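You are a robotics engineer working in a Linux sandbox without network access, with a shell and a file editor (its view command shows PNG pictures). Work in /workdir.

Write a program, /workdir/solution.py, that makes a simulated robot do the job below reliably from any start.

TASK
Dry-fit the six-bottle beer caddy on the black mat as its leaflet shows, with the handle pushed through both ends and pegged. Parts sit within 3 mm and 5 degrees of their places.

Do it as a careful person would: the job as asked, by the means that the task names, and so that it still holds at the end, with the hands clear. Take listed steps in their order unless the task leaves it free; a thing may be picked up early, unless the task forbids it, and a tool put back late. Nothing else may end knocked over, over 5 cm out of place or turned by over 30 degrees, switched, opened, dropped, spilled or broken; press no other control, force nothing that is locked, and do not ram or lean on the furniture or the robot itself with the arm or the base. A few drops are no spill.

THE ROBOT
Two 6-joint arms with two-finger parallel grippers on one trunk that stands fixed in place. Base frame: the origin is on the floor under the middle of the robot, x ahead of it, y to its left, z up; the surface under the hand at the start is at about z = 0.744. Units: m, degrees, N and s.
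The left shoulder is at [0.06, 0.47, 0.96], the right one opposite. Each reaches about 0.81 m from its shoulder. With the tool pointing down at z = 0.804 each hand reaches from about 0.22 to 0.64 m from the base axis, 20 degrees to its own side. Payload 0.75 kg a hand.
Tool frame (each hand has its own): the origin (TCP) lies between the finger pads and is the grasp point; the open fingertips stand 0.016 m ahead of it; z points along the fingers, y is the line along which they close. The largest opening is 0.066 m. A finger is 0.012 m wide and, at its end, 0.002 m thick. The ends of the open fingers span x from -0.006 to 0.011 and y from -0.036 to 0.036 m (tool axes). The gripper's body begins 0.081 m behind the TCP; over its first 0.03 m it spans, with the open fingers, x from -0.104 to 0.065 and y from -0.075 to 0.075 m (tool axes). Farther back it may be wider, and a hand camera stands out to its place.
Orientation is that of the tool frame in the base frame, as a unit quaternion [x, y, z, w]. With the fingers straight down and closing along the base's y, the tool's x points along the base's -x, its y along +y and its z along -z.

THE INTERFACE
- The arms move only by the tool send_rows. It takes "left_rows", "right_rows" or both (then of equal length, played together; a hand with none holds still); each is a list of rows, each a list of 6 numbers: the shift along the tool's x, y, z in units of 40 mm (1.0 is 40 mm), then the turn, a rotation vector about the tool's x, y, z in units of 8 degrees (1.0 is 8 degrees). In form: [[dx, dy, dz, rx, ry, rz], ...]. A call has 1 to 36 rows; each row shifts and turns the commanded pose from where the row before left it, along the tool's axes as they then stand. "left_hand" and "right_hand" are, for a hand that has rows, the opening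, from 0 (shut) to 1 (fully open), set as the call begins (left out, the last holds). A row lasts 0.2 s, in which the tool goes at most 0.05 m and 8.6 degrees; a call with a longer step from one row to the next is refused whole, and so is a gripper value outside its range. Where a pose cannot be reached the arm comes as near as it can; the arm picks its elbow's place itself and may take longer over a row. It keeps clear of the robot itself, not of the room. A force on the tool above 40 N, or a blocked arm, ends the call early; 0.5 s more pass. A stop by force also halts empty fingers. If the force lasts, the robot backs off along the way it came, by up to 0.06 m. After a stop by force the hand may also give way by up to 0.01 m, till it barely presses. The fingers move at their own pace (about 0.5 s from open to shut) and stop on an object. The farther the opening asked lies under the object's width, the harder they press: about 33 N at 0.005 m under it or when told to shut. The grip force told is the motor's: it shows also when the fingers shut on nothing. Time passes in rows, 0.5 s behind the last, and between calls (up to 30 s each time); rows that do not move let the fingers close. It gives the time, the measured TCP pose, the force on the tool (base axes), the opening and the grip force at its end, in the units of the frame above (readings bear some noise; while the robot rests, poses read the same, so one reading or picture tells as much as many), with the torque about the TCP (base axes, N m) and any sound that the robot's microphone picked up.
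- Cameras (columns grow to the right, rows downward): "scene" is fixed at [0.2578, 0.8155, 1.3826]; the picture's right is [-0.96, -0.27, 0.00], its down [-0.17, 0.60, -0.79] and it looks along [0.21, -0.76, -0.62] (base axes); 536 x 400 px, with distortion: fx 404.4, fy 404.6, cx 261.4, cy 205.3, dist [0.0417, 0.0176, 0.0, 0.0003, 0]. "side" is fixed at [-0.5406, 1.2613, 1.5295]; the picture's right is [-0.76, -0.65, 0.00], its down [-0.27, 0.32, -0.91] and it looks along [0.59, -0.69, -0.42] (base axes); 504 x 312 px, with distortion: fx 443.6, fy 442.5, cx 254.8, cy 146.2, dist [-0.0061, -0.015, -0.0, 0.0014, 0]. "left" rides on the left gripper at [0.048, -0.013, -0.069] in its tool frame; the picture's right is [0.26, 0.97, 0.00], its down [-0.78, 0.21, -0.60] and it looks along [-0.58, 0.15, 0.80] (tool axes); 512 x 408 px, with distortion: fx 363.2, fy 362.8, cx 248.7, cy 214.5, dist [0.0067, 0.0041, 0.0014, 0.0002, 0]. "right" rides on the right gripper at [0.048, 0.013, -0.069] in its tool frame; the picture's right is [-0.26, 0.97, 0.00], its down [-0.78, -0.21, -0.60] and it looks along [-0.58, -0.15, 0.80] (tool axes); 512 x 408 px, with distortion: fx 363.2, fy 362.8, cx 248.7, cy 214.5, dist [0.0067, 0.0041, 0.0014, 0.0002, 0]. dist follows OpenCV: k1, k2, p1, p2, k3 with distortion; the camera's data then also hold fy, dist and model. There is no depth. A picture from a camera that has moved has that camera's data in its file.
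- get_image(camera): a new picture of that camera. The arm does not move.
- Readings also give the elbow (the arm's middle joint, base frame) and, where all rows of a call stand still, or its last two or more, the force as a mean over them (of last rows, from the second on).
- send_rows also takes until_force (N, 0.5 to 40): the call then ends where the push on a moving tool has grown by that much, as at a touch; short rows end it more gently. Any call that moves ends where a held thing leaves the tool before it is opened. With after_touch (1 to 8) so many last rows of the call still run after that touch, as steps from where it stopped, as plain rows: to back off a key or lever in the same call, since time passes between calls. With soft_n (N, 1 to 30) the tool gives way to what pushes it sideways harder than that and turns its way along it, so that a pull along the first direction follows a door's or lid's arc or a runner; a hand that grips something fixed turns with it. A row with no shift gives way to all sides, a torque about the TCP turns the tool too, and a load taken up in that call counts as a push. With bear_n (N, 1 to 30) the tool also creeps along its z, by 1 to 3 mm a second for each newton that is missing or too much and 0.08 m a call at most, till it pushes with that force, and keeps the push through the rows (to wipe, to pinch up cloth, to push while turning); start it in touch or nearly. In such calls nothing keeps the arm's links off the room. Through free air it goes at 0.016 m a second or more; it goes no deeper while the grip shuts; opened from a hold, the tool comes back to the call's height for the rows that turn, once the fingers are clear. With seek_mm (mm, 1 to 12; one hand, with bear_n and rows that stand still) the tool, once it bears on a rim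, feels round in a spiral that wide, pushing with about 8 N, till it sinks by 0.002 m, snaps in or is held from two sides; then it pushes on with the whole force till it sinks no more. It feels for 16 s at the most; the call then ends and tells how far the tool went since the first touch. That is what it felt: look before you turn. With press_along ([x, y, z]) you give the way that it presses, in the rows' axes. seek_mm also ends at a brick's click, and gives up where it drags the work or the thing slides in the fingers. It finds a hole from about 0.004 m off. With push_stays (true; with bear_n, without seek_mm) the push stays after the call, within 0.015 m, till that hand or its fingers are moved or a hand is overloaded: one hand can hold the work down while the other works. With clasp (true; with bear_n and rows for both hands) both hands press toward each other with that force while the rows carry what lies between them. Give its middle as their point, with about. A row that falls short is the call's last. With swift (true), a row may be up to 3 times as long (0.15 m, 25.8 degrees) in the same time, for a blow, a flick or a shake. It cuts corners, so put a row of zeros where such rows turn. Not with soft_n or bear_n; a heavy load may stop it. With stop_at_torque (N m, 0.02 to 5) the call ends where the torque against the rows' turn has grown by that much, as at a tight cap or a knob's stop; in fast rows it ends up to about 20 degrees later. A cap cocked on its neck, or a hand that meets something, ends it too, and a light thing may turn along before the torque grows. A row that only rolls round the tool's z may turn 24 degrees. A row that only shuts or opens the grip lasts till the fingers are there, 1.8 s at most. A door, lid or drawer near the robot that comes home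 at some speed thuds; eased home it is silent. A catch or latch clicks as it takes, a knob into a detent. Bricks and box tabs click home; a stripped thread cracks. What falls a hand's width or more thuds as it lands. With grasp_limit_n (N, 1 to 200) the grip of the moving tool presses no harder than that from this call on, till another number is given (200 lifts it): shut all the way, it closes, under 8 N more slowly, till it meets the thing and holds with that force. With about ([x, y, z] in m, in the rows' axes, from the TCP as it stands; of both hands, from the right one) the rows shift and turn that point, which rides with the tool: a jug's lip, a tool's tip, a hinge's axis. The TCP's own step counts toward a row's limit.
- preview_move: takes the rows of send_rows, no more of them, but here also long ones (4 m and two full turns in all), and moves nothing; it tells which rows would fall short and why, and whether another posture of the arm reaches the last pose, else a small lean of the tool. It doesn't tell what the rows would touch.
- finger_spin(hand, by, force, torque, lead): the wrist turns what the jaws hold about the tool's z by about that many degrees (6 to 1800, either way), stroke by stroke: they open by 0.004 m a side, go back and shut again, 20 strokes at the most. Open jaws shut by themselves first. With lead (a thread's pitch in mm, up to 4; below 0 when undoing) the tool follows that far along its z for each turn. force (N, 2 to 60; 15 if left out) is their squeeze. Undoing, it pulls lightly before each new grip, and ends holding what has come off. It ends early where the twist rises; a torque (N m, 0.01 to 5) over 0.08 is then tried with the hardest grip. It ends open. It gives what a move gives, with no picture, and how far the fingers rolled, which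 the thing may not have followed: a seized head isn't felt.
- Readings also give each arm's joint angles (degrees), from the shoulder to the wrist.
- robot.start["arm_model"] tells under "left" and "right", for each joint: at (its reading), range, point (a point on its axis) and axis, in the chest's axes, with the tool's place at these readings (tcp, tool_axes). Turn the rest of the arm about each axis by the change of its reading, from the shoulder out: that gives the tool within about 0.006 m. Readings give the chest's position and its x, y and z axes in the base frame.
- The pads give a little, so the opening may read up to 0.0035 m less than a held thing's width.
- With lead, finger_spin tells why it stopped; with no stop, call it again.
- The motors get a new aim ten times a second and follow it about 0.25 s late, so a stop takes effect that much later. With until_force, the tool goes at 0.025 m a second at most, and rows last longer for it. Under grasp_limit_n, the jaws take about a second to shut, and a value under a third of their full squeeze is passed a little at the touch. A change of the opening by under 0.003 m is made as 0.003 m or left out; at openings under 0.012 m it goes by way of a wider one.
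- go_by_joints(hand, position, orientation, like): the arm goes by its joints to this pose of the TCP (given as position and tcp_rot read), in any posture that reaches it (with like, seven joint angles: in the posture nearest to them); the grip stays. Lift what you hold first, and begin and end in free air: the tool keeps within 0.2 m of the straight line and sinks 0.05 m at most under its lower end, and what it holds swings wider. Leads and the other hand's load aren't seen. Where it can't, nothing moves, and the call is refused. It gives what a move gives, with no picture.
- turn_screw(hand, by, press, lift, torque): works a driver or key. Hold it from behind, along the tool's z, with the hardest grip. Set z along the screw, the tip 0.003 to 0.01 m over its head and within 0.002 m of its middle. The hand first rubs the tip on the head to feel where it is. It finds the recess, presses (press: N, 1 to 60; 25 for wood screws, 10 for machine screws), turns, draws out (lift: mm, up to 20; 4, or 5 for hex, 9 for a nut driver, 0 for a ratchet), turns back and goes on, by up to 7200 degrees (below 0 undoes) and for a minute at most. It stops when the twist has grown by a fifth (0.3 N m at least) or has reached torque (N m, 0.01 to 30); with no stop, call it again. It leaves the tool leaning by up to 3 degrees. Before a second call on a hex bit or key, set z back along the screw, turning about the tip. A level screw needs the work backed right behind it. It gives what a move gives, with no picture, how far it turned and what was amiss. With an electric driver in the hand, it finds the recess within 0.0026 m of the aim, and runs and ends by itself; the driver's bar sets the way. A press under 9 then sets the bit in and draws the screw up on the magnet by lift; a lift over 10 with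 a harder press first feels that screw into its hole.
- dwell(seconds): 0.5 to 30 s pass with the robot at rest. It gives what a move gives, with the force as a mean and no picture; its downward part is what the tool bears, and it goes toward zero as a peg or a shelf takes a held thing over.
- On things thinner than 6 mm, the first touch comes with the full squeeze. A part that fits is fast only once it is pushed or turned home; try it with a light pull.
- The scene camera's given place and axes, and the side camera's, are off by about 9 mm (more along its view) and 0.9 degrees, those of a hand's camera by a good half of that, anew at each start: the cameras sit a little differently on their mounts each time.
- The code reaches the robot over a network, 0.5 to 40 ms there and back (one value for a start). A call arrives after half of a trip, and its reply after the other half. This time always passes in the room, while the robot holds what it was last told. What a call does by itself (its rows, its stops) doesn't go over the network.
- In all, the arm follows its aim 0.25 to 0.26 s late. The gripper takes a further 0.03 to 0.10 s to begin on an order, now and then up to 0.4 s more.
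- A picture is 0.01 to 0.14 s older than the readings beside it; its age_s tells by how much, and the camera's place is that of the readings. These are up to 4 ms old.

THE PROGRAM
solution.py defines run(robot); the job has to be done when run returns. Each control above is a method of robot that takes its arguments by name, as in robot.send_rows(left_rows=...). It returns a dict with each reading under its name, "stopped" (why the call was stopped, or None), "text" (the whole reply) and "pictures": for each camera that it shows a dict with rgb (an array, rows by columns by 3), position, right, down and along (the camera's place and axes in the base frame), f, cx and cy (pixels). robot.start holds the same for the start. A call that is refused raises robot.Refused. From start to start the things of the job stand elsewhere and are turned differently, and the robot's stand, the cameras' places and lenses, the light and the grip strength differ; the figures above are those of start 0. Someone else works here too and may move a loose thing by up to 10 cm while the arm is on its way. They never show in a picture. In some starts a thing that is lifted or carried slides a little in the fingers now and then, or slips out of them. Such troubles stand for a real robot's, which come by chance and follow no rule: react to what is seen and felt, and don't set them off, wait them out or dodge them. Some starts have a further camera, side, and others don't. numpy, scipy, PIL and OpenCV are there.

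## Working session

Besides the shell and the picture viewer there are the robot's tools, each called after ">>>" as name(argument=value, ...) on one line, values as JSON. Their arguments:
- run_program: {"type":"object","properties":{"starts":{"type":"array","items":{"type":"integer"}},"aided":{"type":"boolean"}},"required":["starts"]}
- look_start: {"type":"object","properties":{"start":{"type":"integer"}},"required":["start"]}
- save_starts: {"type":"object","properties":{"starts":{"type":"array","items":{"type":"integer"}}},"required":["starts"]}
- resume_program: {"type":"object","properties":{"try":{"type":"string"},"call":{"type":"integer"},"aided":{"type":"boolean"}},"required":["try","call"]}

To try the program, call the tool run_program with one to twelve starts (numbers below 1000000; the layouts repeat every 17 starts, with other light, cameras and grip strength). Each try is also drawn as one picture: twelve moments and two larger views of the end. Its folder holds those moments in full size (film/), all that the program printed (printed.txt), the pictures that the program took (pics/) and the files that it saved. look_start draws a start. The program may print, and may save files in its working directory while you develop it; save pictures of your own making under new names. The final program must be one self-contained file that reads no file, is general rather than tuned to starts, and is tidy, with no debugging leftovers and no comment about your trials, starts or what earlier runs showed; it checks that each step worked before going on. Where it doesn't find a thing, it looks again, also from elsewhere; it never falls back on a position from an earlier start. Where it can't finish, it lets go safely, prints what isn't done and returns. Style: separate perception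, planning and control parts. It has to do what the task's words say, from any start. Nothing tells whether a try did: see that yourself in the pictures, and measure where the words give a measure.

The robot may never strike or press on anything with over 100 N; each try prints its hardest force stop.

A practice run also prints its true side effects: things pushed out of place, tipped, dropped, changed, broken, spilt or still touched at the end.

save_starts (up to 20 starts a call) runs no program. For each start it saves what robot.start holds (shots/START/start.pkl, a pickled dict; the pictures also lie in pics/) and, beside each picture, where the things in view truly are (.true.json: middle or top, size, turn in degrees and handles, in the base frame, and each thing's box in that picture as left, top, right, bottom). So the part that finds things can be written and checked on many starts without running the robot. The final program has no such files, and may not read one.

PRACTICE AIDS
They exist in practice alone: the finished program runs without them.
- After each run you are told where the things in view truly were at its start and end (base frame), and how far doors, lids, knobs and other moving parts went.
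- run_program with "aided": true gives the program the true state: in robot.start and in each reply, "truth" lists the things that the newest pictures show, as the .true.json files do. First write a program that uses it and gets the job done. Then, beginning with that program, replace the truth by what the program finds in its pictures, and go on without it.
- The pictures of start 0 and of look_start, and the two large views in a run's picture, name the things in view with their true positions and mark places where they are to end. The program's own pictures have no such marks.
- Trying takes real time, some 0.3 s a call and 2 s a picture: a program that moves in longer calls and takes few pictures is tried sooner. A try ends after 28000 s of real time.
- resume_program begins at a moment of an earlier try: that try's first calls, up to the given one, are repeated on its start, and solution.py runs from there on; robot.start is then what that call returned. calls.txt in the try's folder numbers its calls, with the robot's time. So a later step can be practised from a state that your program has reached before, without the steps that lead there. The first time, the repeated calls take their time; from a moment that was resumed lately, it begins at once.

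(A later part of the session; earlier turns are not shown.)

```bash
cd /workdir && cat src/d_belief.py
```

```text
# ---------------------------------------------------------------- perception: what is believed, and how surely

def spread(place, turn):
    """Standard deviations of a small step from those of its shift (mm) and turn (degrees)."""
    return np.r_[np.broadcast_to(place, 3) * MM, np.broadcast_to(turn, 3) * DEG]


class Belief:
    """One Kalman filter over the errors of everything that is estimated."""

    def __init__(self):
        self.cov = np.zeros((0, 0))
        self.members = []

    def add(self, member, deviations):
        first = len(self.cov)
        self.cov = np.pad(self.cov, (0, len(deviations)))
        slot = slice(first, len(self.cov))
        self.cov[slot, slot] = np.diag(np.square(deviations))
        self.members.append(member)
        return slot

    def correct(self, step):
        for member in self.members:
            member.correct(step[member.slot])

    def save(self):
        return self.cov.copy(), [member.value.copy() for member in self.members]

    def restore(self, saved):
        self.cov = saved[0].copy()
        for member, value in zip(self.members, saved[1]):
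            member.value = value.copy()

    def gain(self, rows, weights):
        """The columns that the rows touch, and the matrix that turns their weighted sum into a correction."""
        used = np.flatnonzero(np.any(rows != 0, 0))
        info = (rows[:, used].T * weights) @ rows[:, used]
        return used, info, self.cov[:, used] @ np.linalg.inv(np.eye(len(used)) + info @ self.cov[np.ix_(used, used)])

    def narrowed(self, rows, weights):
        """The covariance after measurements with these rows and weights."""
        used, info, gain = self.gain(rows, weights)
        cov = self.cov - gain @ info @ self.cov[used]
        return (cov + cov.T) / 2

    def measure(self, rows, misses, deviations):
        weights = 1 / np.square(deviations)
        used, _, gain = self.gain(rows, weights)
        self.correct(gain @ (rows[:, used].T @ (weights * misses)))
        self.cov = self.narrowed(rows, weights)


class Lens:
    """The errors of a camera's focal length (as a share) and of its centre (pixels)."""

    def __init__(self, belief):
        self.value = np.zeros(3)
        self.slot = belief.add(self, [0.008, 2.0, 2.0])

    def correct(self, step):
        self.value = self.value + step


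class Frame:
    """Something rigid. Its value is its pose in its parent's axes."""

    def __init__(self, belief, parent, value, deviations):
        self.belief, self.parent, self.value = belief, parent, value
        self.slot = belief.add(self, deviations)

    def correct(self, step):
        self.value = self.value @ twist(step)

    @property
    def pose(self):
        return self.value if self.parent is None else self.parent.pose @ self.value

    def motion(self):
        """How each error moves this frame: rows of shift and turn about the base's origin."""
        out = np.zeros((6, len(self.belief.cov))) if self.parent is None else self.parent.motion()
        out[:, self.slot] = adjoint(self.pose)
        return out

    def against(self, other, at):
        """How each error moves this frame against another, in the axes of the pose 'at'."""
        return adjoint(inv(at)) @ (self.motion() - other.motion())

    def doubt(self, other, at=None):
        """Standard deviations of this frame's place and turn against another."""
        rows = self.against(other, self.pose if at is None else at)
        return np.sqrt(np.abs(np.sum(rows @ self.belief.cov * rows, 1)))

    def attach(self, parent):
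        """From now on this frame moves with another parent."""
        change = np.eye(len(self.belief.cov))
        change[self.slot] = self.against(parent, self.pose)
        self.belief.cov = change @ self.belief.cov @ change.T
        self.parent, self.value = parent, inv(parent.pose) @ self.pose

    def relabel(self, turn):
        """Gives the frame other axes."""
        change = np.eye(len(self.belief.cov))
        change[self.slot, self.slot] = adjoint(inv(turn))
        self.belief.cov, self.value = change @ self.belief.cov @ change.T, self.value @ turn

    def disturb(self, deviations, at=None):
        """Adds doubt, given in the axes of the pose 'at'."""
        carry = np.eye(6) if at is None else adjoint(inv(self.pose) @ at)
        self.belief.cov[self.slot, self.slot] += carry * np.square(deviations) @ carry.T

    def reset(self, pose, deviations):
        """Forgets what was known: the frame is at about this pose."""
        self.value = inv(self.parent.pose) @ pose
        self.belief.cov[self.slot] = self.belief.cov[:, self.slot] = 0
        self.disturb(deviations)

    def constrain(self, other, at, misses, deviations):
        """Takes in that this frame has to move by the misses against another, where the deviation is finite."""
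        known = np.isfinite(deviations)
        self.belief.measure(self.against(other, at)[known], np.asarray(misses)[known], deviations[known])


class Body(Frame):
    """A solid in the scene. A part also has a kind."""

    def __init__(self, belief, parent, value, deviations, shape, kind=None):
        super().__init__(belief, parent, value, deviations)
        self.shape, self.kind = shape, kind
        self.lost = self.sought = False
        self.trust = np.zeros(2)  # how far pictures have lately borne out its pose, and its place along its length; 1 is enough
        self.place = None  # where it belongs, in the floor's axes, once it is fitted

    @property
    def root(self):
        """The frame with which this one stands or moves."""
        if self.kind is FLOOR or isinstance(self.parent, Hand):
            return self
        return self.parent

    @property
    def boxes(self):
        return self.shape.boxes.at(self.pose)

    @property
    def may_slide(self):
        return self.kind is HANDLE or (self.place is None and self.shape.radius > 0.1)

    @property
    def sureness(self):
        return self.trust.min() if self.may_slide else self.trust[0]

    def confine(self):
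        """The joints keep a fitted part near its place."""
        off = local(self.place, self.value[:3, 3]) * [self.kind not in SLIDING, 1, 0]
        self.value = moved(self.value, self.place[:3, :3] @ (np.clip(off, -1.8 * MM, 1.8 * MM) - off))

    def play(self):
        """How a part may have shifted unseen, and the pose in whose axes that is told."""
        if isinstance(self.parent, Hand):
            return spread((6, 1, 6), (2, 6, 2)), self.parent.pose @ frame(place=PAD)
        if self.place is not None and self.kind is not FLOOR:
            return spread((5 if self.kind in SLIDING else 1.5, 1, 3), (2.5, 1, 0.7)), self.pose
        along = 8 if self.kind is FLOOR else max(200 * self.shape.radius, 8)
        return spread((along, 8, 0.5), (0.3, 0.3, 4)), frame(rz(heading(self.pose)), self.pose[:3, 3])


class Hand(Frame):
    """A tool frame. Its value is a wobble on top of the joints' readings, offsets and give under load."""

    WOBBLE, PLAY = spread(0.7, 0.12), np.array([0.12, 0.15, 0.15, 0.25, 0.25, 0.25]) * DEG

    class Joints:
        def __init__(self, belief, linkage):
            self.belief, self.linkage, self.value = belief, linkage, np.zeros(18)
            self.slot = belief.add(self, np.r_[np.array([0.8, 1.0, 1.2, 2, 2, 2]) * DEG, Hand.PLAY,
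                                               np.array([0, 0.1, 0.15, 0.5, 0.5, 0.5]) * DEG])
            self.read = np.zeros(6)

        def correct(self, step):
            self.value = self.value + step

        def mix(self, read):
            return np.hstack([np.eye(6), np.eye(6), np.diag(self.linkage.loads(read))])

        def true(self, read):
            return read + self.mix(read) @ self.value

        def state(self):
            key = (self.read.tobytes(), self.value.tobytes())
            if getattr(self, "key", None) != key:
                q = self.true(self.read)
                self.key, self.known = key, (q, self.linkage.tool(q), self.linkage.screws(q) @ self.mix(self.read))
            return self.known

        @property
        def pose(self):
            return self.state()[1]

        def motion(self):
            out = np.zeros((6, len(self.belief.cov)))
            out[:, self.slot] = self.state()[2]
            return out

    def __init__(self, belief, name):
        self.name, self.linkage = name, Linkage(name)
        super().__init__(belief, Hand.Joints(belief, self.linkage), np.eye(4), self.WOBBLE)
        self.opening = FULL_OPEN

    @property
    def q(self):
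        """The joint angles that the arm truly has."""
        return self.parent.state()[0]

    def reading_for(self, q):
        """What the joints read when the tool is truly where the angles q put it."""
        q = self.linkage.joints(self.linkage.tool(q) @ inv(self.value))
        return q - (self.parent.true(q) - q)

    def follow(self, reply):
        """Takes in a reading; the tool's pose tells the joint angles more finely than they are given."""
        read = np.delete(reply[self.name + "_joint angles"], 2) * DEG
        tool = self.linkage.tool(read)
        told = frame(Rotation.from_quat(reply[self.name + "_tcp_rot"]).as_matrix(), reply[self.name + "_position"])
        rows = np.vstack([adjoint(inv(tool)) @ self.linkage.screws(read) / spread(0.06, 0.035)[:, None], np.eye(6) / (0.03 * DEG)])
        read = read + np.linalg.lstsq(rows, np.r_[gap(tool, told) / spread(0.06, 0.035), np.zeros(6)], rcond=None)[0]
        self.opening = max(reply[self.name + "_gripper_width"], 0)
        self.move(read)

    def move(self, read):
        """The farther the arm moves, the less its old wobble tells."""
        kept = np.exp(-max(norm(read - self.parent.read) - 0.15 * DEG, 0) / 0.6)
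        self.parent.read = read
        play = np.arange(6, 12) + self.parent.slot.start
        index, cov = np.r_[play, self.slot], self.belief.cov
        cov[index] *= kept
        cov[:, index] *= kept
        cov[index, index] += (1 - kept ** 2) * np.r_[self.PLAY, self.WOBBLE] ** 2
        self.parent.value[6:12] *= kept
        self.value = blend(np.eye(4), self.value, kept)

    def boxes(self):
        return Boxes.join([self.linkage.hand(self.opening).at(self.pose), self.linkage.links(self.q)])

    def fingers(self):
        return [(shape, self.pose @ shift(y=side * self.opening / 2)) for side, shape in FINGERS.items()]


class Camera(Frame):
    def __init__(self, belief, parent, value):
        super().__init__(belief, parent, value, spread((6, 6, 10), 0.7) if parent is None else spread((3, 3, 8), 0.55))
        self.lens = Lens(belief)


class World:
    """The robot, the bench and the parts, as far as they are known."""

    def __init__(self, start):
        self.belief = Belief()
        self.hands = {name: Hand(self.belief, name) for name in HANDS}
        self.follow(start)
        self.cameras, self.pictures = {}, {name: Picture(data) for name, data in start["pictures"].items()}
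        for name, picture in self.pictures.items():
            hand = self.hands.get(name)
            self.cameras[name] = Camera(self.belief, hand, inv(hand.pose) @ picture.told if hand else picture.told)
        self.bench, self.bodies, self.searching = None, [], False

    def follow(self, reply):
        for hand in self.hands.values():
            hand.follow(reply)

    def furnish(self, bench):
        """Expects the racks, and the parts in them, on a bench at about this pose."""
        self.bench = Frame(self.belief, None, bench, spread((10, 10, 3), (0.15, 0.15, 1)))
        self.mat = Body(self.belief, self.bench, np.eye(4), spread((5, 5, 0.2), (0.02, 0.02, 2)), MAT)
        self.bodies = [Body(self.belief, self.bench, np.eye(4), spread((1, 1, 0.3), 0.05), shape) for shape in RACKS]
        self.bodies.append(self.mat)
        for kind, pose, play in RACKED:
            part = Body(self.belief, self.bench, pose, spread(0.3, 0.2), kind.shape, kind)
            part.disturb(spread((*play[:2], 0), (0, 0, play[2])))
            self.bodies.append(part)
        for _ in PEG.places:
            self.bodies.append(Body(self.belief, self.bench, np.eye(4), spread(1, 1), PEG.shape, PEG))
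            self.bodies[-1].lost = True
        self.floor = self.parts(FLOOR)[0]
        self.floor.place = np.eye(4)

    def parts(self, kind=None):
        return [body for body in self.bodies if body.kind and kind in (None, body.kind)]

    def fitted(self, kind=None):
        return [part for part in self.parts(kind) if part.place is not None]

    def loose(self, kind=None):
        return [part for part in self.parts(kind) if part.place is None and part.parent is self.bench]

    def lose(self, part):
        part.attach(self.bench)
        part.lost, part.place, part.trust[:] = True, np.eye(4) if part is self.floor else None, 0

    def present(self):
        return [body for body in self.bodies if not body.lost]

    def family(self, body):
        return [each for each in self.present() if body in (each, each.parent)]

    def held(self, hand):
        return next((body for body in self.bodies if body.parent is hand), None)

    def other(self, hand):
        return next(each for each in self.hands.values() if each is not hand)

    def idle(self):
        return [hand for hand in self.hands.values() if not self.held(hand)]

    def overlap(self, body):
        """How deep a body would stick in the other parts."""
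        others = [part.boxes for part in self.present() if part.kind and body not in (part, part.parent) and part is not body.parent]
        return -float(body.boxes.clearance(Boxes.join(others), 0))

    def slack(self, body):
        """How much room a body is given beyond its outline."""
        return 4 * MM if body.kind is PEG and body.parent is self.bench else 0.0
```

```bash
cd /workdir && cat src/l_crew.py src/n_job.py
```

```text
# ---------------------------------------------------------------- control: both arms and the cameras

class Crew:
    """Takes pictures and moves the arms, keeping each out of the other's way."""

    RESTS = np.array([20, -22, 108, 0, 80, 20]) * DEG

    def __init__(self, robot, world):
        self.robot, self.world = robot, world
        self.drives = {hand: Drive(robot, world, hand) for hand in world.hands.values()}

    def look(self, name, recent=None):
        sighting = Sighting(self.world, name, Picture(self.robot.get_image(camera=name)["pictures"][name]))
        sighting.absorb()
        if name in HANDS:
            sighting.review(recent)
        return sighting

    def space(self, hand, opening=None, others=None):
        part = self.world.held(hand)
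        return Space(self.world, hand, opening, part and (part, part.value), others=others)

    def sweep(self, hand, tools, opening=None):
        """The room that an arm and its load take in some tool poses."""
        part = self.world.held(hand)
        return ([Space.arm_of(hand, q, opening) for q in hand.linkage.joints(tools)]
                + ([part.shape.boxes.at(tool @ part.value).grown(8 * MM) for tool in tools] if part else []))

    def rest(self, hand):
        if norm(hand.q - self.RESTS) > 0.1:
            space = self.space(hand)
            self.drives[hand].travel(space, space.route(hand.q, self.RESTS))

    def go(self, hand, q, opening=None, further=()):
        """Brings an arm to joint angles. The other, if it is idle, first makes room for that and for further tool poses."""
        other = self.world.other(hand)
        room = self.sweep(hand, np.array([hand.linkage.tool(q), *further]), opening)
        if not self.world.held(other) and Space.arm_of(other).clearance(Boxes.join(room), 0.02) < 0.01:
            self.rest(other)
        space = self.space(hand, opening and max(opening, hand.opening))
        try:
            corners = space.route(hand.q, q, patience=150)
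        except NoWay:
            if not self.world.held(other):
                self.rest(other)
            space = self.space(hand, opening and max(opening, hand.opening))
            corners = space.route(hand.q, q)
        self.drives[hand].travel(space, corners, opening)

    def watching_opening(self, watcher):
        return watcher.opening if self.world.held(watcher) else FULL_OPEN

    def post(self, watcher, question, others=(), used=()):
        """The posture from which an arm answers a question best, clear of further boxes."""
        opening, watcher.opening = watcher.opening, self.watching_opening(watcher)
        try:
            space = self.space(watcher, others=[Space.arm_of(self.world.other(watcher)), *others])
            return Lookout(self.world, watcher, used).best(space, question)[0]
        finally:
            watcher.opening = opening

    def stand(self, watcher, q):
        if norm(watcher.q - q) > DEG or watcher.opening < self.watching_opening(watcher) - 5 * MM:
            self.go(watcher, q, None if self.world.held(watcher) else FULL_OPEN)

    def inspect(self, part, used=()):
        """Looks closely, with an idle hand, at where a part is thought to be."""
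        at = part.pose @ frame(place=part.shape.middle)
        for watcher in sorted(self.world.idle(), key=lambda hand: norm(hand.linkage.shoulder - at[:3, 3])):
            with suppress(NoWay):
                with doubting(self.world, part):
                    q = self.post(watcher, Question(self.world, part, (part.parent, at, spread(1, np.inf))), used=used)
                self.stand(watcher, q)
                return self.look(watcher.name, part)
        raise NoWay(f"the {part.kind.name} cannot be looked at")


class Search:
    """Makes sure that the loose parts are where they are thought to be, and finds those that are not."""

    def __init__(self, crew, sightings=()):
        self.crew, self.world, self.sightings = crew, crew.world, list(sightings)

    def check(self, part):
        used = []
        while not part.lost and abs(part.sureness) < 1 and len(used) < 3:
            part.trust = np.maximum(part.trust, 0)
            self.sightings.append(self.crew.inspect(part, used))
            used.append(self.world.cameras[self.sightings[-1].name].pose[:3, 3])
        if part.trust[0] < 1 or part.sureness < 0:
            self.world.lose(part)
        else:
            part.trust = np.maximum(part.trust, 1)

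    def sweep(self, unseen):
        views = [(*Lookout(self.world, hand).widest(self.crew.space(hand, FULL_OPEN), unseen), hand) for hand in self.world.idle()]
        _, q, hand = max(views, key=lambda view: view[0])
        self.crew.stand(hand, q)
        return self.crew.look(hand.name)

    def seek(self, part):
        """Follows the best guess until two cameras from different sides bear it out."""
        if all(sighting.name in HANDS for sighting in self.sightings):
            self.sightings += [self.crew.look(name) for name in self.world.cameras if name not in HANDS]
        unseen, refuted, used, best = Unseen(self.world, part.pose[:3, 3]), [], [], (0, 0, None)
        for sighting in self.sightings:
            unseen.strike(sighting)
        for _ in range(14):
            finder = Finder(self.world, self.sightings, refuted)
            pose, score = finder.best(part)
            witnesses, deniers = finder.witnesses(part, pose)
            if deniers > 1:
                witnesses = []
            best = max(best, (len(witnesses), score, pose), key=lambda guess: guess[:2])
            sights = unit(np.reshape(witnesses, (-1, 3)) - pose[:3, 3])
            if np.min(sights @ sights.T, initial=1) < np.cos(15 * DEG):
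                best = (2, score, pose)
                break
            if norm(pose[:3, 3] - part.pose[:3, 3]) > 0.03:
                used = []
            if score > 20 and len(used) < 3 and deniers < 2:
                part.reset(pose, spread(3, 3))
                self.sightings.append(self.crew.inspect(part, used + witnesses))
                used.append(self.world.cameras[self.sightings[-1].name].pose[:3, 3])
            else:
                refuted += [pose[:3, 3]] if score > 20 else []
                self.sightings.append(self.sweep(unseen))
            unseen.strike(self.sightings[-1])
        if best[0]:
            part.reset(best[2], spread(1.5, 3 if part.kind is PEG else 1))
            part.lost, part.trust[:] = False, (1, 0)
            self.check(part)
        part.sought = part.lost

    def run(self, parts):
        self.world.searching = True
        try:
            for part in parts:
                self.check(part)
            for part in sorted(parts, key=lambda each: -each.shape.radius):
                if part.lost:
                    self.seek(part)
        finally:
            self.world.searching = False


# ---------------------------------------------------------------- control: the whole job

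def first_look(robot):
    """Finds the bench; if the first pictures do not show it, from higher up."""
    start = robot.start
    for _ in range(4):
        support, world, sightings = first_sight(start)
        if support > 0.42:
            return world, sightings
        rows = [[0, 0, -0.4, 0, 0, 0.5]] * 2 + [[0] * 6]
        start = robot.send_rows(left_rows=rows, right_rows=rows)
        start["pictures"] = {name: robot.get_image(camera=name)["pictures"][name] for name in robot.start["pictures"]}
    raise Trouble("the kit was not found")


class Job:
    """Follows the leaflet, and mends what goes wrong on the way."""

    TRIES = 10
    ASKEW = 3.7 * DEG  # the turn of the floor on the mat that brings the far slots within reach

    def __init__(self, robot):
        self.world, self.sightings = first_look(robot)
        self.crew = Crew(robot, self.world)

    def persist(self, step, *arguments):
        upset = False
        for _ in range(self.TRIES):
            try:
                if upset:
                    self.recover()
                return step(*arguments)
            except (Trouble, self.crew.robot.Refused, ValueError) as trouble:
                print("Trouble:", trouble)
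                upset = not isinstance(trouble, NoWay)
        raise Trouble("too many tries have failed")

    def recover(self):
        """Opens the fingers that hold nothing, and looks at the caddy and at what is held."""
        for hand, drive in self.crew.drives.items():
            if drive.shut and not self.world.held(hand):
                drive.grip(hand.opening + SPARE)
        self.world.floor.disturb(spread((1, 1, 0), (0, 0, 0.5)))
        for hand in self.world.hands.values():
            part = self.world.held(hand)
            if part:
                part.disturb(Handling.SLIDE * 3, hand.pose @ frame(place=PAD))
                self.crew.look(hand.name, part)

    def take_stock(self, parts):
        sightings, self.sightings = self.sightings, []
        Search(self.crew, sightings).run(parts)

    def survey(self):
        for sighting in self.sightings:
            if sighting.name in HANDS:
                sighting.review()
        self.take_stock(self.world.parts())

    def set_floor(self):
        world = self.world
        side = 1 if world.bench.pose[1, 3] > 0.04 else -1
        for _ in range(4):
            self.take_stock([world.floor])
            if world.floor.lost:
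                raise Trouble("the floor was not found")
            target = world.mat.pose @ shift(x=-MM) @ frame(rz(side * self.ASKEW)) @ ON_MAT
            if world.floor.pose[:3, 0] @ target[:3, 0] < 0:
                world.floor.relabel(FLOOR.twins[1])
            ends = np.outer([1, -1], [0.125, 0, 0])
            misses = norm((apply(world.floor.pose, ends) - apply(target, ends))[:, :2])
            if misses.max() < 1.8 * MM:
                return
            for hand, miss in zip(("right", "left"), misses):
                if miss > 1.5 * MM:
                    Handling(self.crew, world.floor).drag(world.hands[hand], target)

    def adopt(self, part, place):
        """Counts a part as fitted if it sits in a place, and otherwise as loose. The joints hold it along and across."""
        step, twin = misfit(self.world, part, place)
        along, pitch = {HANDLE: (3.5, 2.5), PEG: (20, 10)}.get(part.kind, (5, 2.5))
        sits = not part.lost and np.all(np.abs(step) < spread((along, 3.5, 2.8), (10, pitch, 10)))
        if part.place is not None and not sits:
            part.trust[:] = 0
        part.attach(self.world.floor if sits else self.world.bench)
        part.place = place if sits else None
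        if sits:
            part.relabel(twin)
        return sits

    def choose(self, kind, failed):
        """The part to take next: first one that is in the way, and rather not one that has others on it or has failed."""
        def cost(part):
            others = Boxes.join([TABLE, *[each.boxes for each in self.world.loose() if each is not part and not each.lost]])
            buried = part.shape.boxes.at(moved(part.pose, 25 * MM * EZ)).clearance(others, 0) < 0
            in_the_way = part.boxes.clearance(CADDY.at(self.world.floor.pose), 0) < 0
            return not in_the_way, failed.count(part) + 1.5 * buried

        parts = [part for part in self.world.loose(kind) if not part.lost]
        if not parts:
            raise Trouble(f"no {kind.name} was found")
        return min(parts, key=cost)

    def fill(self, kind, fittings, place, failed):
        world = self.world
        if kind is PEG:
            self.fill(HANDLE, handle_fittings, *HANDLE.places, [])
        part = next((part for part in world.parts(kind) if isinstance(part.parent, Hand) or part.place is place), None)
        if part is None:
            self.take_stock([part for part in world.loose() if not (part.lost and part.sought and part.kind is not kind)])
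            if any(self.adopt(part, place) for part in world.loose(kind)):
                return
            part = self.choose(kind, failed)
        if part.place is None:
            for hand in world.hands.values():
                if world.held(hand) not in (None, part):
                    self.crew.rest(hand)
            handling = Handling(self.crew, part)
            try:
                handling.run(fittings, place)
            except NoWay:
                failed.append(part)
                if failed.count(part) % 3 == 0 and isinstance(part.parent, Hand):
                    handling.put_down()
                raise
        Search(self.crew).check(part)
        if not self.adopt(part, place):
            raise Trouble(f"the {kind.name} does not sit in its place")

    def inspect(self):
        """Looks at the caddy from both ends."""
        for hand in self.world.idle():
            panel = min(self.world.fitted(PANEL), key=lambda each: norm(each.pose[:3, 3] - hand.linkage.shoulder))
            self.crew.inspect(panel)

    def let_go(self):
        for hand in self.world.hands.values():
            if self.world.held(hand):
                Handling(self.crew, self.world.held(hand)).put_down()
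        for hand in self.world.hands.values():
            self.crew.rest(hand)

    def steps(self):
        return [(self.survey,), (self.set_floor,),
                *[(self.fill, kind, fittings, kind.places[k], []) for kind, fittings, numbers in STEPS for k in numbers],
                (self.inspect,)]

    def report(self):
        faults = [f"one {part.kind.name} is not fitted" for part in self.world.parts() if part.place is None]
        for part in self.world.fitted():
            distance, angle = norm(misfit(self.world, part, part.place, part.shape.middle)[0].reshape(2, 3))
            if distance > 3 * MM or angle > 5 * DEG + np.pi / len(part.kind.twins) * (part.kind is PEG):
                faults.append(f"one {part.kind.name} sits {distance / MM:.1f} mm and {angle / DEG:.1f} degrees off")
        print("Not done: " + "; ".join(faults) if faults else "The caddy is assembled.")

    def run(self):
        try:
            for step in self.steps():
                self.persist(*step)
        except Trouble as trouble:
            print("Giving up:", trouble)
        with suppress(Trouble):
            self.persist(self.let_go)
        self.report()


def run(robot):
    try:
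        job = Job(robot)
    except Trouble as trouble:
        print("Nothing is done:", trouble)
    else:
        job.run()
```

```bash
cd /workdir && cat src/bc_kit.py src/f_find.py
```

```text
# ---------------------------------------------------------------- the kit and its bench

QUARTER = rz(90 * DEG)
TURNS_Z = [np.eye(4), frame(rz(np.pi))]
TURNS_XZ = TURNS_Z + [frame(rx(np.pi)), frame(ry(np.pi))]
MORTISE, CROSSING, SLOT, POST, BORE = 112, 35.85, 76.1, 84.5, 127.2  # mm from the floor's middle


class Kind:
    """One sort of part: its solid, the turns that leave it unchanged, and its places in the floor's axes."""

    def __init__(self, name, shape, twins, places, red=False):
        self.name, self.shape, self.twins, self.places, self.red = name, shape, np.array(twins), places, red
        volumes = np.prod(2 * shape.boxes.halves, 1)
        self.weight, self.centre = 9.81 * 560 * volumes.sum(), volumes @ shape.boxes.poses[:, :3, 3] / volumes.sum()


def placed(turn, x, y, z):
    return frame(turn, np.array([x, y, z]) * MM)


def floor_kind():
    inner, outer = MORTISE - 6.4, MORTISE + 6.4
    mortises = [oblong(s * inner, s * outer, -40.5, 40.5) for s in (1, -1)]
    with_groove = mirrored([(inner, -3.4), (inner, -40.5), (outer, -40.5), (outer, 40.5), (inner, 40.5), (inner, 3.4)])
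    outline = oblong(-132, 132, -95, 95)
    shape = Shape([Prism("xyz", outline, -18, -6, mortises), Prism("xyz", outline, -6, 0, [with_groove])],
                  boxes=Boxes.spanning((-inner, inner, -40.5, 40.5, -18, 0), (-132, 132, 40.5, 95, -18, 0), (-132, 132, -95, -40.5, -18, 0),
                                       (outer, 132, -40.5, 40.5, -18, 0), (-132, -outer, -40.5, 40.5, -18, 0)))
    return Kind("floor", shape, TURNS_Z, [])


def panel_kind():
    half = [(38, -16), (40, -14), (40, 0), (95, 0), (95, 90), (89.4, 90), (89.4, 103), (87.4, 105), (81.6, 105),
            (79.6, 103), (79.6, 12), (72.6, 12), (72.6, 88.5), (71.1, 90), (63.7, 90), (63.7, 106), (27.8, 206.8),
            (27.3, 222.5), (21.2, 235), (8, 240)]
    side = Boxes.join([Boxes.spanning((79.6, 89.4, -6, 6, 90, 105)),
                       Boxes.spanning((-30, 0, -6, 6, 0, 107)).at(placed(ry(-np.arctan2(35.9, 100.8)), 63.7, 0, 106))])
    boxes = Boxes.join([Boxes.spanning((-40, 40, -6, 6, -16, 0), (-95, 95, -6, 6, 0, 90), (-63.7, 63.7, -6, 6, 90, 106),
                                       (-27.8, 27.8, -6, 6, 106, 240)), *[side.at(turn) for turn in TURNS_Z]])
    shape = Shape([Prism("xzy", mirrored(half), -6, 6, [oblong(-9.7, 9.7, 207.1, 226.6)])], boxes=boxes)
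    return Kind("end panel", shape, TURNS_Z, [placed(QUARTER, s * MORTISE, 0, 0) for s in (1, -1)])


def long_divider_kind():
    outer, inner = CROSSING + 3.45, CROSSING - 3.45
    half = [(102, 0), (105, 3), (105, 76), (outer + 2, 76), (outer, 74), (outer, 41), (inner, 41), (inner, 74),
            (inner - 2, 76)]
    return Kind("long divider", Shape([Prism("xzy", mirrored(half), -3, 3)]), TURNS_Z, [placed(np.eye(3), 0, 0, -6)])


def short_divider_kind():
    half = [(3.5, 35.5), (3.5, 2), (5.5, 0), (67.5, 0), (67.5, 70)]
    return Kind("short divider", Shape([Prism("xzy", mirrored(half), -3, 3)]), TURNS_Z,
                [placed(QUARTER, s * CROSSING, 0, 0) for s in (1, -1)])


def slat_kind(name, heights, red):
    shape = Shape([Prism("xyz", mirrored([(105.2, -6), (105.2, -2.9), (124, -2.9), (124, 2.9), (105.2, 2.9), (105.2, 6)]), -13, 13)],
                  boxes=Boxes.spanning((-105.2, 105.2, -6, 6, -13, 13), (-124, 124, -2.9, 2.9, -13, 13)))
    return Kind(name, shape, TURNS_XZ, [placed(np.eye(3), 0, s * SLOT, z) for z in heights for s in (1, -1)], red)


def rail_kind():
    holes = [oblong(s * MORTISE - 6.7, s * MORTISE + 6.7, -5.6, 5.6) for s in (1, -1)]
    return Kind("top rail", Shape([Prism("xyz", oblong(-130, 130, -16, 16), -5.5, 5.5, holes)]), TURNS_XZ,
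                [placed(np.eye(3), 0, s * POST, 95.5) for s in (1, -1)])


def handle_kind():
    section = mirrored([(8.3, -9), (9, -8.3), (9, 8.3), (8.3, 9)])
    rims = [ring_mark(s * BORE, 0, z, 4.5) for s in (1, -1) for z in (9, -9)]
    return Kind("handle", Shape([Prism("yzx", section, -147.3, 147.3)], rims, rounded=True), TURNS_XZ,
                [placed(np.eye(3), 0, 0, 216.1)])


def peg_kind():
    shape = Shape([Prism("xyz", circle(0, 0, 7.5), 0, 25), Prism("xyz", circle(0, 0, 4), -26, 0)])
    return Kind("peg", shape, [frame(rz(k * 15 * DEG)) for k in range(24)],
                [placed(np.eye(3), s * BORE, 0, 225.1) for s in (1, -1)], red=True)


FLOOR, PANEL, LONG, SHORT = floor_kind(), panel_kind(), long_divider_kind(), short_divider_kind()
PALE, RED = slat_kind("pale slat", (25, 77), False), slat_kind("red slat", (51,), True)
RAIL, HANDLE, PEG = rail_kind(), handle_kind(), peg_kind()
SLIDING = (HANDLE, PEG)  # the parts that can still shift lengthwise when they are fitted
PEEPHOLE = Boxes.spanning((-10, 10, -0.1, 0.1, 207, 227))  # what shows through a panel's hole is too dark to be told
CADDY = Boxes.spanning((-135, 135, -100, 100, 0, 250))  # the room that it takes above its floor

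# The bench's axes: the origin on the table under the mat's middle, x away from the robot, y to the left.
TABLE_HEIGHT = 0.74
MAT = Shape([block(-108.5, 108.5, -154.5, 154.5, 0, 2)])
ON_MAT = placed(QUARTER.T, 0, 0, 20)
NOTCHES = 187.2 + 42.1 * np.arange(6)


def racks():
    """The plates and racks that are screwed to the bench."""
    walls = np.r_[171, np.c_[NOTCHES - 6.6, NOTCHES + 6.6].ravel(), 413]
    comb = [(171, 4), *[(y, z) for a, b in walls.reshape(-1, 2) for y, z in ((a, 10), (a, 19.5), (b, 19.5), (b, 10))][1:-1],
            (413, 4)]
    spans = [(-223.5, -203.4), (-63.2, -43.2)]
    teeth = Boxes.spanning(*[(*span, a, b, 4, 19.5) for span in spans for a, b in walls.reshape(-1, 2)])
    slats = [block(-266.5, 68, 165, 416, 0, 4), block(20.3, 56.3, 190.1, 295.3, 4, 32.2)]
    rails = [block(-273, -119, -140, 140, 0, 4), *[block(-271, -122, s * 75, s * 85, 4, 12) for s in (1, -1)]]
    boards = [block(-266.5, 68, -416, -165, 0, 4),
              *[block(-101, 9, a, b, 4, 21.6) for a, b in ((-201.3, -183), (-261.3, -208.7), (-323, -268.7), (-386.8, -336.6), (-413, -400.2))],
              *[block(-217 + t * 3.7, -217 + t * 15.3, -290.5 + s * 59.5, -290.5 + s * 80, 4, 28) for s in (1, -1) for t in (1, -1)]]
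    holes = [ring_mark(38.3, y, 32.2, 4.9) for y in (215.1, 270.2)]
    return [Shape(slats + [Prism("yzx", comb, *span) for span in spans], holes, boxes=Boxes.join([teeth, Shape(slats).boxes])),
            Shape(rails), Shape(boards)]


RACKS = racks()
# Each part in its rack, with its play there along and across (mm) and in turn (degrees).
RACKED = [(FLOOR, ON_MAT, (6, 6, 2.5)), *[(PANEL, placed(np.eye(3), -47, y, 22), (2, 0.7, 0.3)) for y in (-330.3, -393.8)],
          (LONG, placed(QUARTER, -217, -290.7, 8), (5, 0.5, 0.3)),
          *[(SHORT, placed(np.eye(3), -47, y, 6), (4, 0.7, 0.3)) for y in (-205.3, -265.3)],
          *[(RED if k < 2 else PALE, placed(np.eye(3), -133, y, 23), (7, 0.6, 0.3)) for k, y in enumerate(NOTCHES)],
          *[(RAIL, placed(QUARTER, x, 0, 17.5), (6, 5, 2.5)) for x in (-140, -202)],
          (HANDLE, placed(QUARTER, -260, -10, 21), (15, 6, 2.5))]
# The table, the wall, the leaflet and the neighbours' things, none of which may be touched.
TABLE = Boxes.spanning((-310, 500, -1500, 1500, -60, 0))
TABLE_TOP = Shape([block(-307, 330, -1500, 439, -40, 0), block(-400, 330, 444.3, 1500, -40, 0)], boxes=TABLE)
STRAYS = Boxes.spanning((-310, 330, -432, 600, 0, 65))  # where a part may lie while it is not known where
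SURROUNDINGS = Boxes.join([
    Boxes.spanning((330, 500, -1500, 1500, 0, 1200), (-310, 330, -1100, -432, 0, 45), (-310, 330, 600, 1500, 0, 140),
                   (130, 330, -1100, -470, 0, 260)),
    Boxes.spanning((0, 120, -50, 400, 0, 295)).at(placed(ry(28 * DEG), 128, 0, 0))])


# ---------------------------------------------------------------- perception: finding what is not where it was

class Marks:
    """Points spread evenly along the edges of a solid."""

    def __init__(self, edges, soft, count):
        lengths = norm(edges[:, 1] - edges[:, 0])
        ends = np.cumsum(lengths)
        at = (np.arange(count) + 0.5) * ends[-1] / count
        row = np.searchsorted(ends, at)
        along = unit(edges[row, 1] - edges[row, 0])
        self.point, self.step = edges[row, 1] - along * (ends[row] - at)[:, None], along * ends[-1] / count
        self.faces, self.soft = edges[row, 2:], soft[row]
        self.inner = self.point - 2.5 * MM * self.faces.sum(1)

    def shown(self, eyes):
        """For each place of an eye, the marks that are turned toward it."""
        first, second = (eyes @ face.T > np.sum(face * self.point, 1) for face in self.faces.transpose(1, 0, 2))
        return np.where(self.soft, first != second, first | second)


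class Clue:
    """What one picture shows besides the things that are known."""

    CELL, FAR = 4, 5.0

    def __init__(self, picture, eye, screens, bodies=(), table=None):
        """screens: boxes in whose outline nothing can be told; table: the pose of the table, if it is known."""
        self.picture, self.eye = picture, eye
        cells = np.dstack(np.meshgrid(*[np.arange(0, n, self.CELL) + self.CELL / 2 for n in picture.size]))
        ends = apply(eye, picture.rays(cells).reshape(-1, 3) * self.FAR)

        def depth(sets):
            shares = np.min([np.ones(len(ends)), *[boxes.entry(eye[:3, 3], ends) for boxes in sets]], 0)
            fine = np.kron(shares.reshape(cells.shape[:2]), np.ones((self.CELL, self.CELL)))
            return fine[:picture.size[1], :picture.size[0]].astype(np.float32) * self.FAR

        solids = [(body.shape, body.pose) for body in bodies] + ([] if table is None else [(TABLE_TOP, table)])
        screened = depth([screens])
        self.depth = np.minimum(screened, depth([shape.boxes.at(pose) for shape, pose in solids]))
        unknown = ((screened > self.depth) | (screened == self.FAR)).astype(np.uint8)
        if solids:
            known = Stretches(picture, eye, solids, range(len(solids)), screens, margin=-5)
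            halves = known.normal[:, ::-1] * [0.5, -0.5] * known.length[:, None]
            cv2.polylines(unknown, np.round(np.stack([known.pixel - halves, known.pixel + halves], 1)).astype(np.int32), False, 0, 3)
        self.edges, self.unknown = Edges(picture.edges.strength * unknown, picture.edges.angle), unknown > 0
        painted = depth([body.boxes.grown(2 * MM) for body in bodies if body.kind and body.kind.red])
        self.red = np.where((painted <= self.depth) & (painted < self.FAR), np.minimum(picture.redness, 0), picture.redness)

    def pixels(self, points):
        """The pixels of points in the camera's axes, their indices, and whether the points are in sight."""
        pixels = self.picture.project(points)
        u, v = np.moveaxis(np.clip(pixels + 0.5, 0, self.picture.size - 1).astype(np.int32), -1, 0)
        clear = (points[..., 2] > 0.03) & (points[..., 2] < self.depth[v, u] * 1.02 + 4 * MM)
        return pixels, (v, u), clear & self.picture.inside(pixels)

    def score(self, marks, poses, blur, red=None):
        return np.concatenate([self.weigh(marks, some, blur, red)[0] for some in np.array_split(poses, len(poses) // 500 + 1)])

    def weigh(self, marks, poses, blur, red):
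        """For each pose of a solid: how much edge (pixels) speaks for it, less what speaks against it, and how much is in sight."""
        to_camera = inv(self.eye) @ poses
        turns, places = to_camera[:, :3, :3].transpose(0, 2, 1), to_camera[:, None, :3, 3]
        shown = marks.shown(inv(to_camera)[:, :3, 3])
        points = (marks.point @ turns + places)[shown]
        pixels, index, clear = self.pixels(points)
        clear &= self.unknown[index]
        shown[shown], points, pixels = clear, points[clear], pixels[clear]
        steps = (marks.step @ turns)[shown]
        steps = (steps[:, :2] - points[:, :2] * steps[:, 2:] / points[:, 2:]) / points[:, 2:] * self.picture.focal
        values = self.edges.near(pixels, self.edges.layers(steps[:, ::-1] * [1, -1]), blur) - 0.2
        if red is not None:
            colour = self.red[self.pixels((marks.inner @ turns + places)[shown])[1]]
            values += 0.5 * colour if red else -0.5 * np.maximum(colour, 0)
        return [np.bincount(np.nonzero(shown)[0], weights * norm(steps), len(poses)) for weights in (values, 1)]

    def guesses(self, marks, turns, red, rng):
        """Poses, with these turns up to a heading, that lay some mark on some edge and rest about on what lies behind."""
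        weights = self.edges.strength ** 2 * (self.depth < self.FAR)
        if red:
            weights = weights * np.maximum(cv2.dilate(self.red, np.ones((5, 5))), 0.002)
        count = len(turns)
        v, u = np.divmod(np.searchsorted(np.cumsum(weights, dtype=float), rng.random(count) * weights.sum(dtype=float) * 0.9999), weights.shape[1])
        along = np.c_[-np.sin(self.edges.angle[v, u]), np.cos(self.edges.angle[v, u])]
        ray, beside = (self.picture.rays(np.c_[u, v] + step) @ self.eye[:3, :3].T for step in (0.0, along))
        plane, mark = np.cross(ray, beside), rng.integers(len(marks.point), size=count)
        point, step = (np.einsum("nij,nj->ni", turns, column[mark]) for column in (marks.point, marks.step))
        a, b = np.sum(plane[:, :2] * step[:, :2], 1), plane[:, 1] * step[:, 0] - plane[:, 0] * step[:, 1]
        either = np.arccos(np.clip(-plane[:, 2] * step[:, 2] / np.maximum(np.hypot(a, b), 1e-15), -1, 1))
        swing = rz(np.where(np.hypot(a, b) > 1e-12, np.arctan2(b, a) + either * rng.choice([-1, 1], count), rng.uniform(0, 7, count)))
        rise = point[:, 2] - (turns[:, 2] @ marks.point.T).min(1) + rng.normal(0, 12 * MM, count) * (rng.random(count) < 0.4)
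        places = self.eye[:3, 3] + ray * (self.depth[v, u] - rise / np.maximum(-ray[:, 2], 0.2))[:, None]
        return frame(swing @ turns, places - np.einsum("nij,nj->ni", swing, point))


class Finder:
    """Searches pictures for a part, in whatever pose it lies."""

    def __init__(self, world, sightings, refuted=()):
        """refuted: places at which the part has been looked for in vain."""
        self.world, self.rng = world, np.random.default_rng()
        bodies, bench = [body for body in world.present() if not isinstance(body.parent, Hand)], world.bench.pose
        self.ground = Boxes.join([TABLE.at(bench), *[body.boxes for body in bodies]])
        self.clues = [Clue(each.picture, bench @ each.eye, Boxes.join([each.screens, SURROUNDINGS]).at(bench), bodies, bench)
                      for each in sightings]
        self.close = [clue for clue, each in zip(self.clues, sightings) if each.name in HANDS]
        self.refuted = refuted

    def turns(self, part, count):
        """Turns in which the part may have come to rest: as it was, on one of its sides, or leaning."""
        size = part.shape.high - part.shape.low
        sides = np.array([ry(-90 * DEG), ry(90 * DEG), rx(90 * DEG), rx(-90 * DEG), np.eye(3), rx(np.pi), part.pose[:3, :3]])
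        odds = np.r_[np.repeat(1 / size, 2), np.sum(1 / size)]
        leans = self.rng.normal(0, 20 * DEG, (count, 3)) * (self.rng.random((count, 3)) < 0.25)
        return sides[self.rng.choice(7, count, p=odds / odds.sum())] @ Rotation.from_rotvec(leans).as_matrix()

    def score(self, part, marks, poses, blur):
        """What the pictures say for each pose; less if the part would float or stick in something."""
        score = sum(clue.score(marks, poses, blur, part.kind.red) for clue in self.clues)
        for place in self.refuted:
            score[norm(poses[:, :3, 3] - place) < 0.3 * part.shape.radius + 10 * MM] = 0
        rows, boxes = score > 0, part.shape.boxes
        core = [np.argmax(np.prod(boxes.halves, 1))]
        floating = np.maximum(boxes.at(poses[rows]).clearance(self.ground, 30 * MM), 0)
        sunk = Boxes(boxes.poses[core], boxes.halves[core]).at(poses[rows]).clearance(self.ground, 0)
        score[rows] /= 1 + (floating / (12 * MM)) ** 2 + (sunk / (8 * MM)) ** 2
        return score

    def witnesses(self, part, pose):
        """The places of the hand cameras that have seen a part plainly at a pose, and how many have seen that it is not there."""
        marks, enough = Marks(part.shape.edges, part.shape.soft, 300), 400 * part.shape.radius + 25
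        weighed = [(clue, *np.ravel(clue.weigh(marks, pose[None], 2.5, part.kind.red))) for clue in self.close]
        return ([clue.eye[:3, 3] for clue, score, amount in weighed if score > max(0.22 * amount * part.shape.plainness, enough)],
                sum(score < -max(0.1 * amount, enough / 2) for _, score, amount in weighed))

    def best(self, part):
        """The pose for which the pictures speak most, and by how much (pixels of edge)."""
        shape, rng = part.shape, self.rng
        marks, poses = Marks(shape.edges, shape.soft, 130), []
        for clue in self.clues:
            guesses = clue.guesses(marks, self.turns(part, 5000), part.kind.red, rng)
            poses.append(guesses[np.argsort(-clue.score(marks, guesses, 4, part.kind.red))[:150]])
        poses = np.concatenate([*poses, part.pose[None]])
        scores = self.score(part, marks, poses, 4)
        size = shape.high - shape.low
        stride = np.r_[4 * MM + 0.06 * size, 12 * MM / np.sqrt(np.sum(size ** 2) - size ** 2)]
        for kept, blur, share in ((100, 4, 1), (70, 4, 1), (50, 4, 0.7), (30, 2.5, 0.6), (20, 2.5, 0.5), (12, 2.5, 0.3),
                                  (8, 1.5, 0.3), (6, 1.5, 0.2), (4, 1.5, 0.15), (3, 1.5, 0.1)):
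            poses = poses[np.argsort(-scores)[:kept]]
            steps = rng.normal(size=(len(poses), 900 // kept, 6)) * stride * share
            steps *= (rng.random(steps.shape) < 0.45) * (np.arange(steps.shape[1]) > 0)[:, None]
            turns = Rotation.from_rotvec(steps[..., 3:].reshape(-1, 3)).as_matrix().reshape(*steps.shape[:2], 3, 3)
            heirs = poses[:, None] @ frame(turns, steps[..., :3] + shape.middle - turns @ shape.middle)
            scores = self.score(part, marks, heirs.reshape(-1, 4, 4), blur).reshape(len(poses), -1)
            poses, scores = heirs[np.arange(len(poses)), np.argmax(scores, 1)], scores.max(1)
        return poses[np.argmax(scores)], scores.max()


def bench_guesses(world):
    """For each camera, the pose of the bench that fits its picture best."""
    solids = [(shape, np.eye(4)) for shape in (*RACKS, MAT)] + [(kind.shape, pose) for kind, pose, _ in RACKED]
    edges = np.vstack([shape.edges @ pose[:3, :3].T + np.outer([1, 1, 0, 0], pose[:3, 3]) for shape, pose in solids])
    soft, rng = np.concatenate([shape.soft for shape, _ in solids]), np.random.default_rng(0)
    marks, arms = Marks(edges, soft, 500), Boxes.join([hand.boxes() for hand in world.hands.values()])
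    for name, picture in sorted(world.pictures.items(), key=lambda item: item[0] in HANDS):
        clue = Clue(picture, world.cameras[name].pose, arms)
        steps = rng.uniform([0.4, -0.3, -25 * DEG], [0.7, 0.3, 25 * DEG], (12000, 3))
        for blur, jitter in ((5, 12), (4, 6), (2.5, 3), (1.5, 1)):
            poses = frame(rz(steps[:, 2]), np.c_[steps[:, :2], np.full(len(steps), TABLE_HEIGHT)])
            order = np.argsort(-clue.score(marks, poses, blur))[:60]
            steps = np.repeat(steps[order], 20, 0) + rng.normal(size=(1200, 3)) * jitter * [MM, MM, 0.25 * DEG]
        yield poses[order[0]]


def first_sight(start):
    """The world as the first pictures show it, and the sightings of it."""
    tried = []
    for bench in bench_guesses(World(start)):
        world = World(start)
        world.furnish(bench)
        sightings = [Sighting(world, name, world.pictures[name]) for name in sorted(world.pictures, key=HANDS.__contains__)]
        for sighting in sightings:
            if sighting.name in HANDS:
                sighting.lay([world.hands[sighting.name]])
            sighting.absorb()
        for sighting in sightings:
            sighting.assess()
        support = min(sighting.total(world.present()).support[0] for sighting in sightings if sighting.name in HANDS)
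        tried.append((support, world, sightings))
        if support > 0.4:
            break
    return max(tried, key=lambda each: each[0])
```

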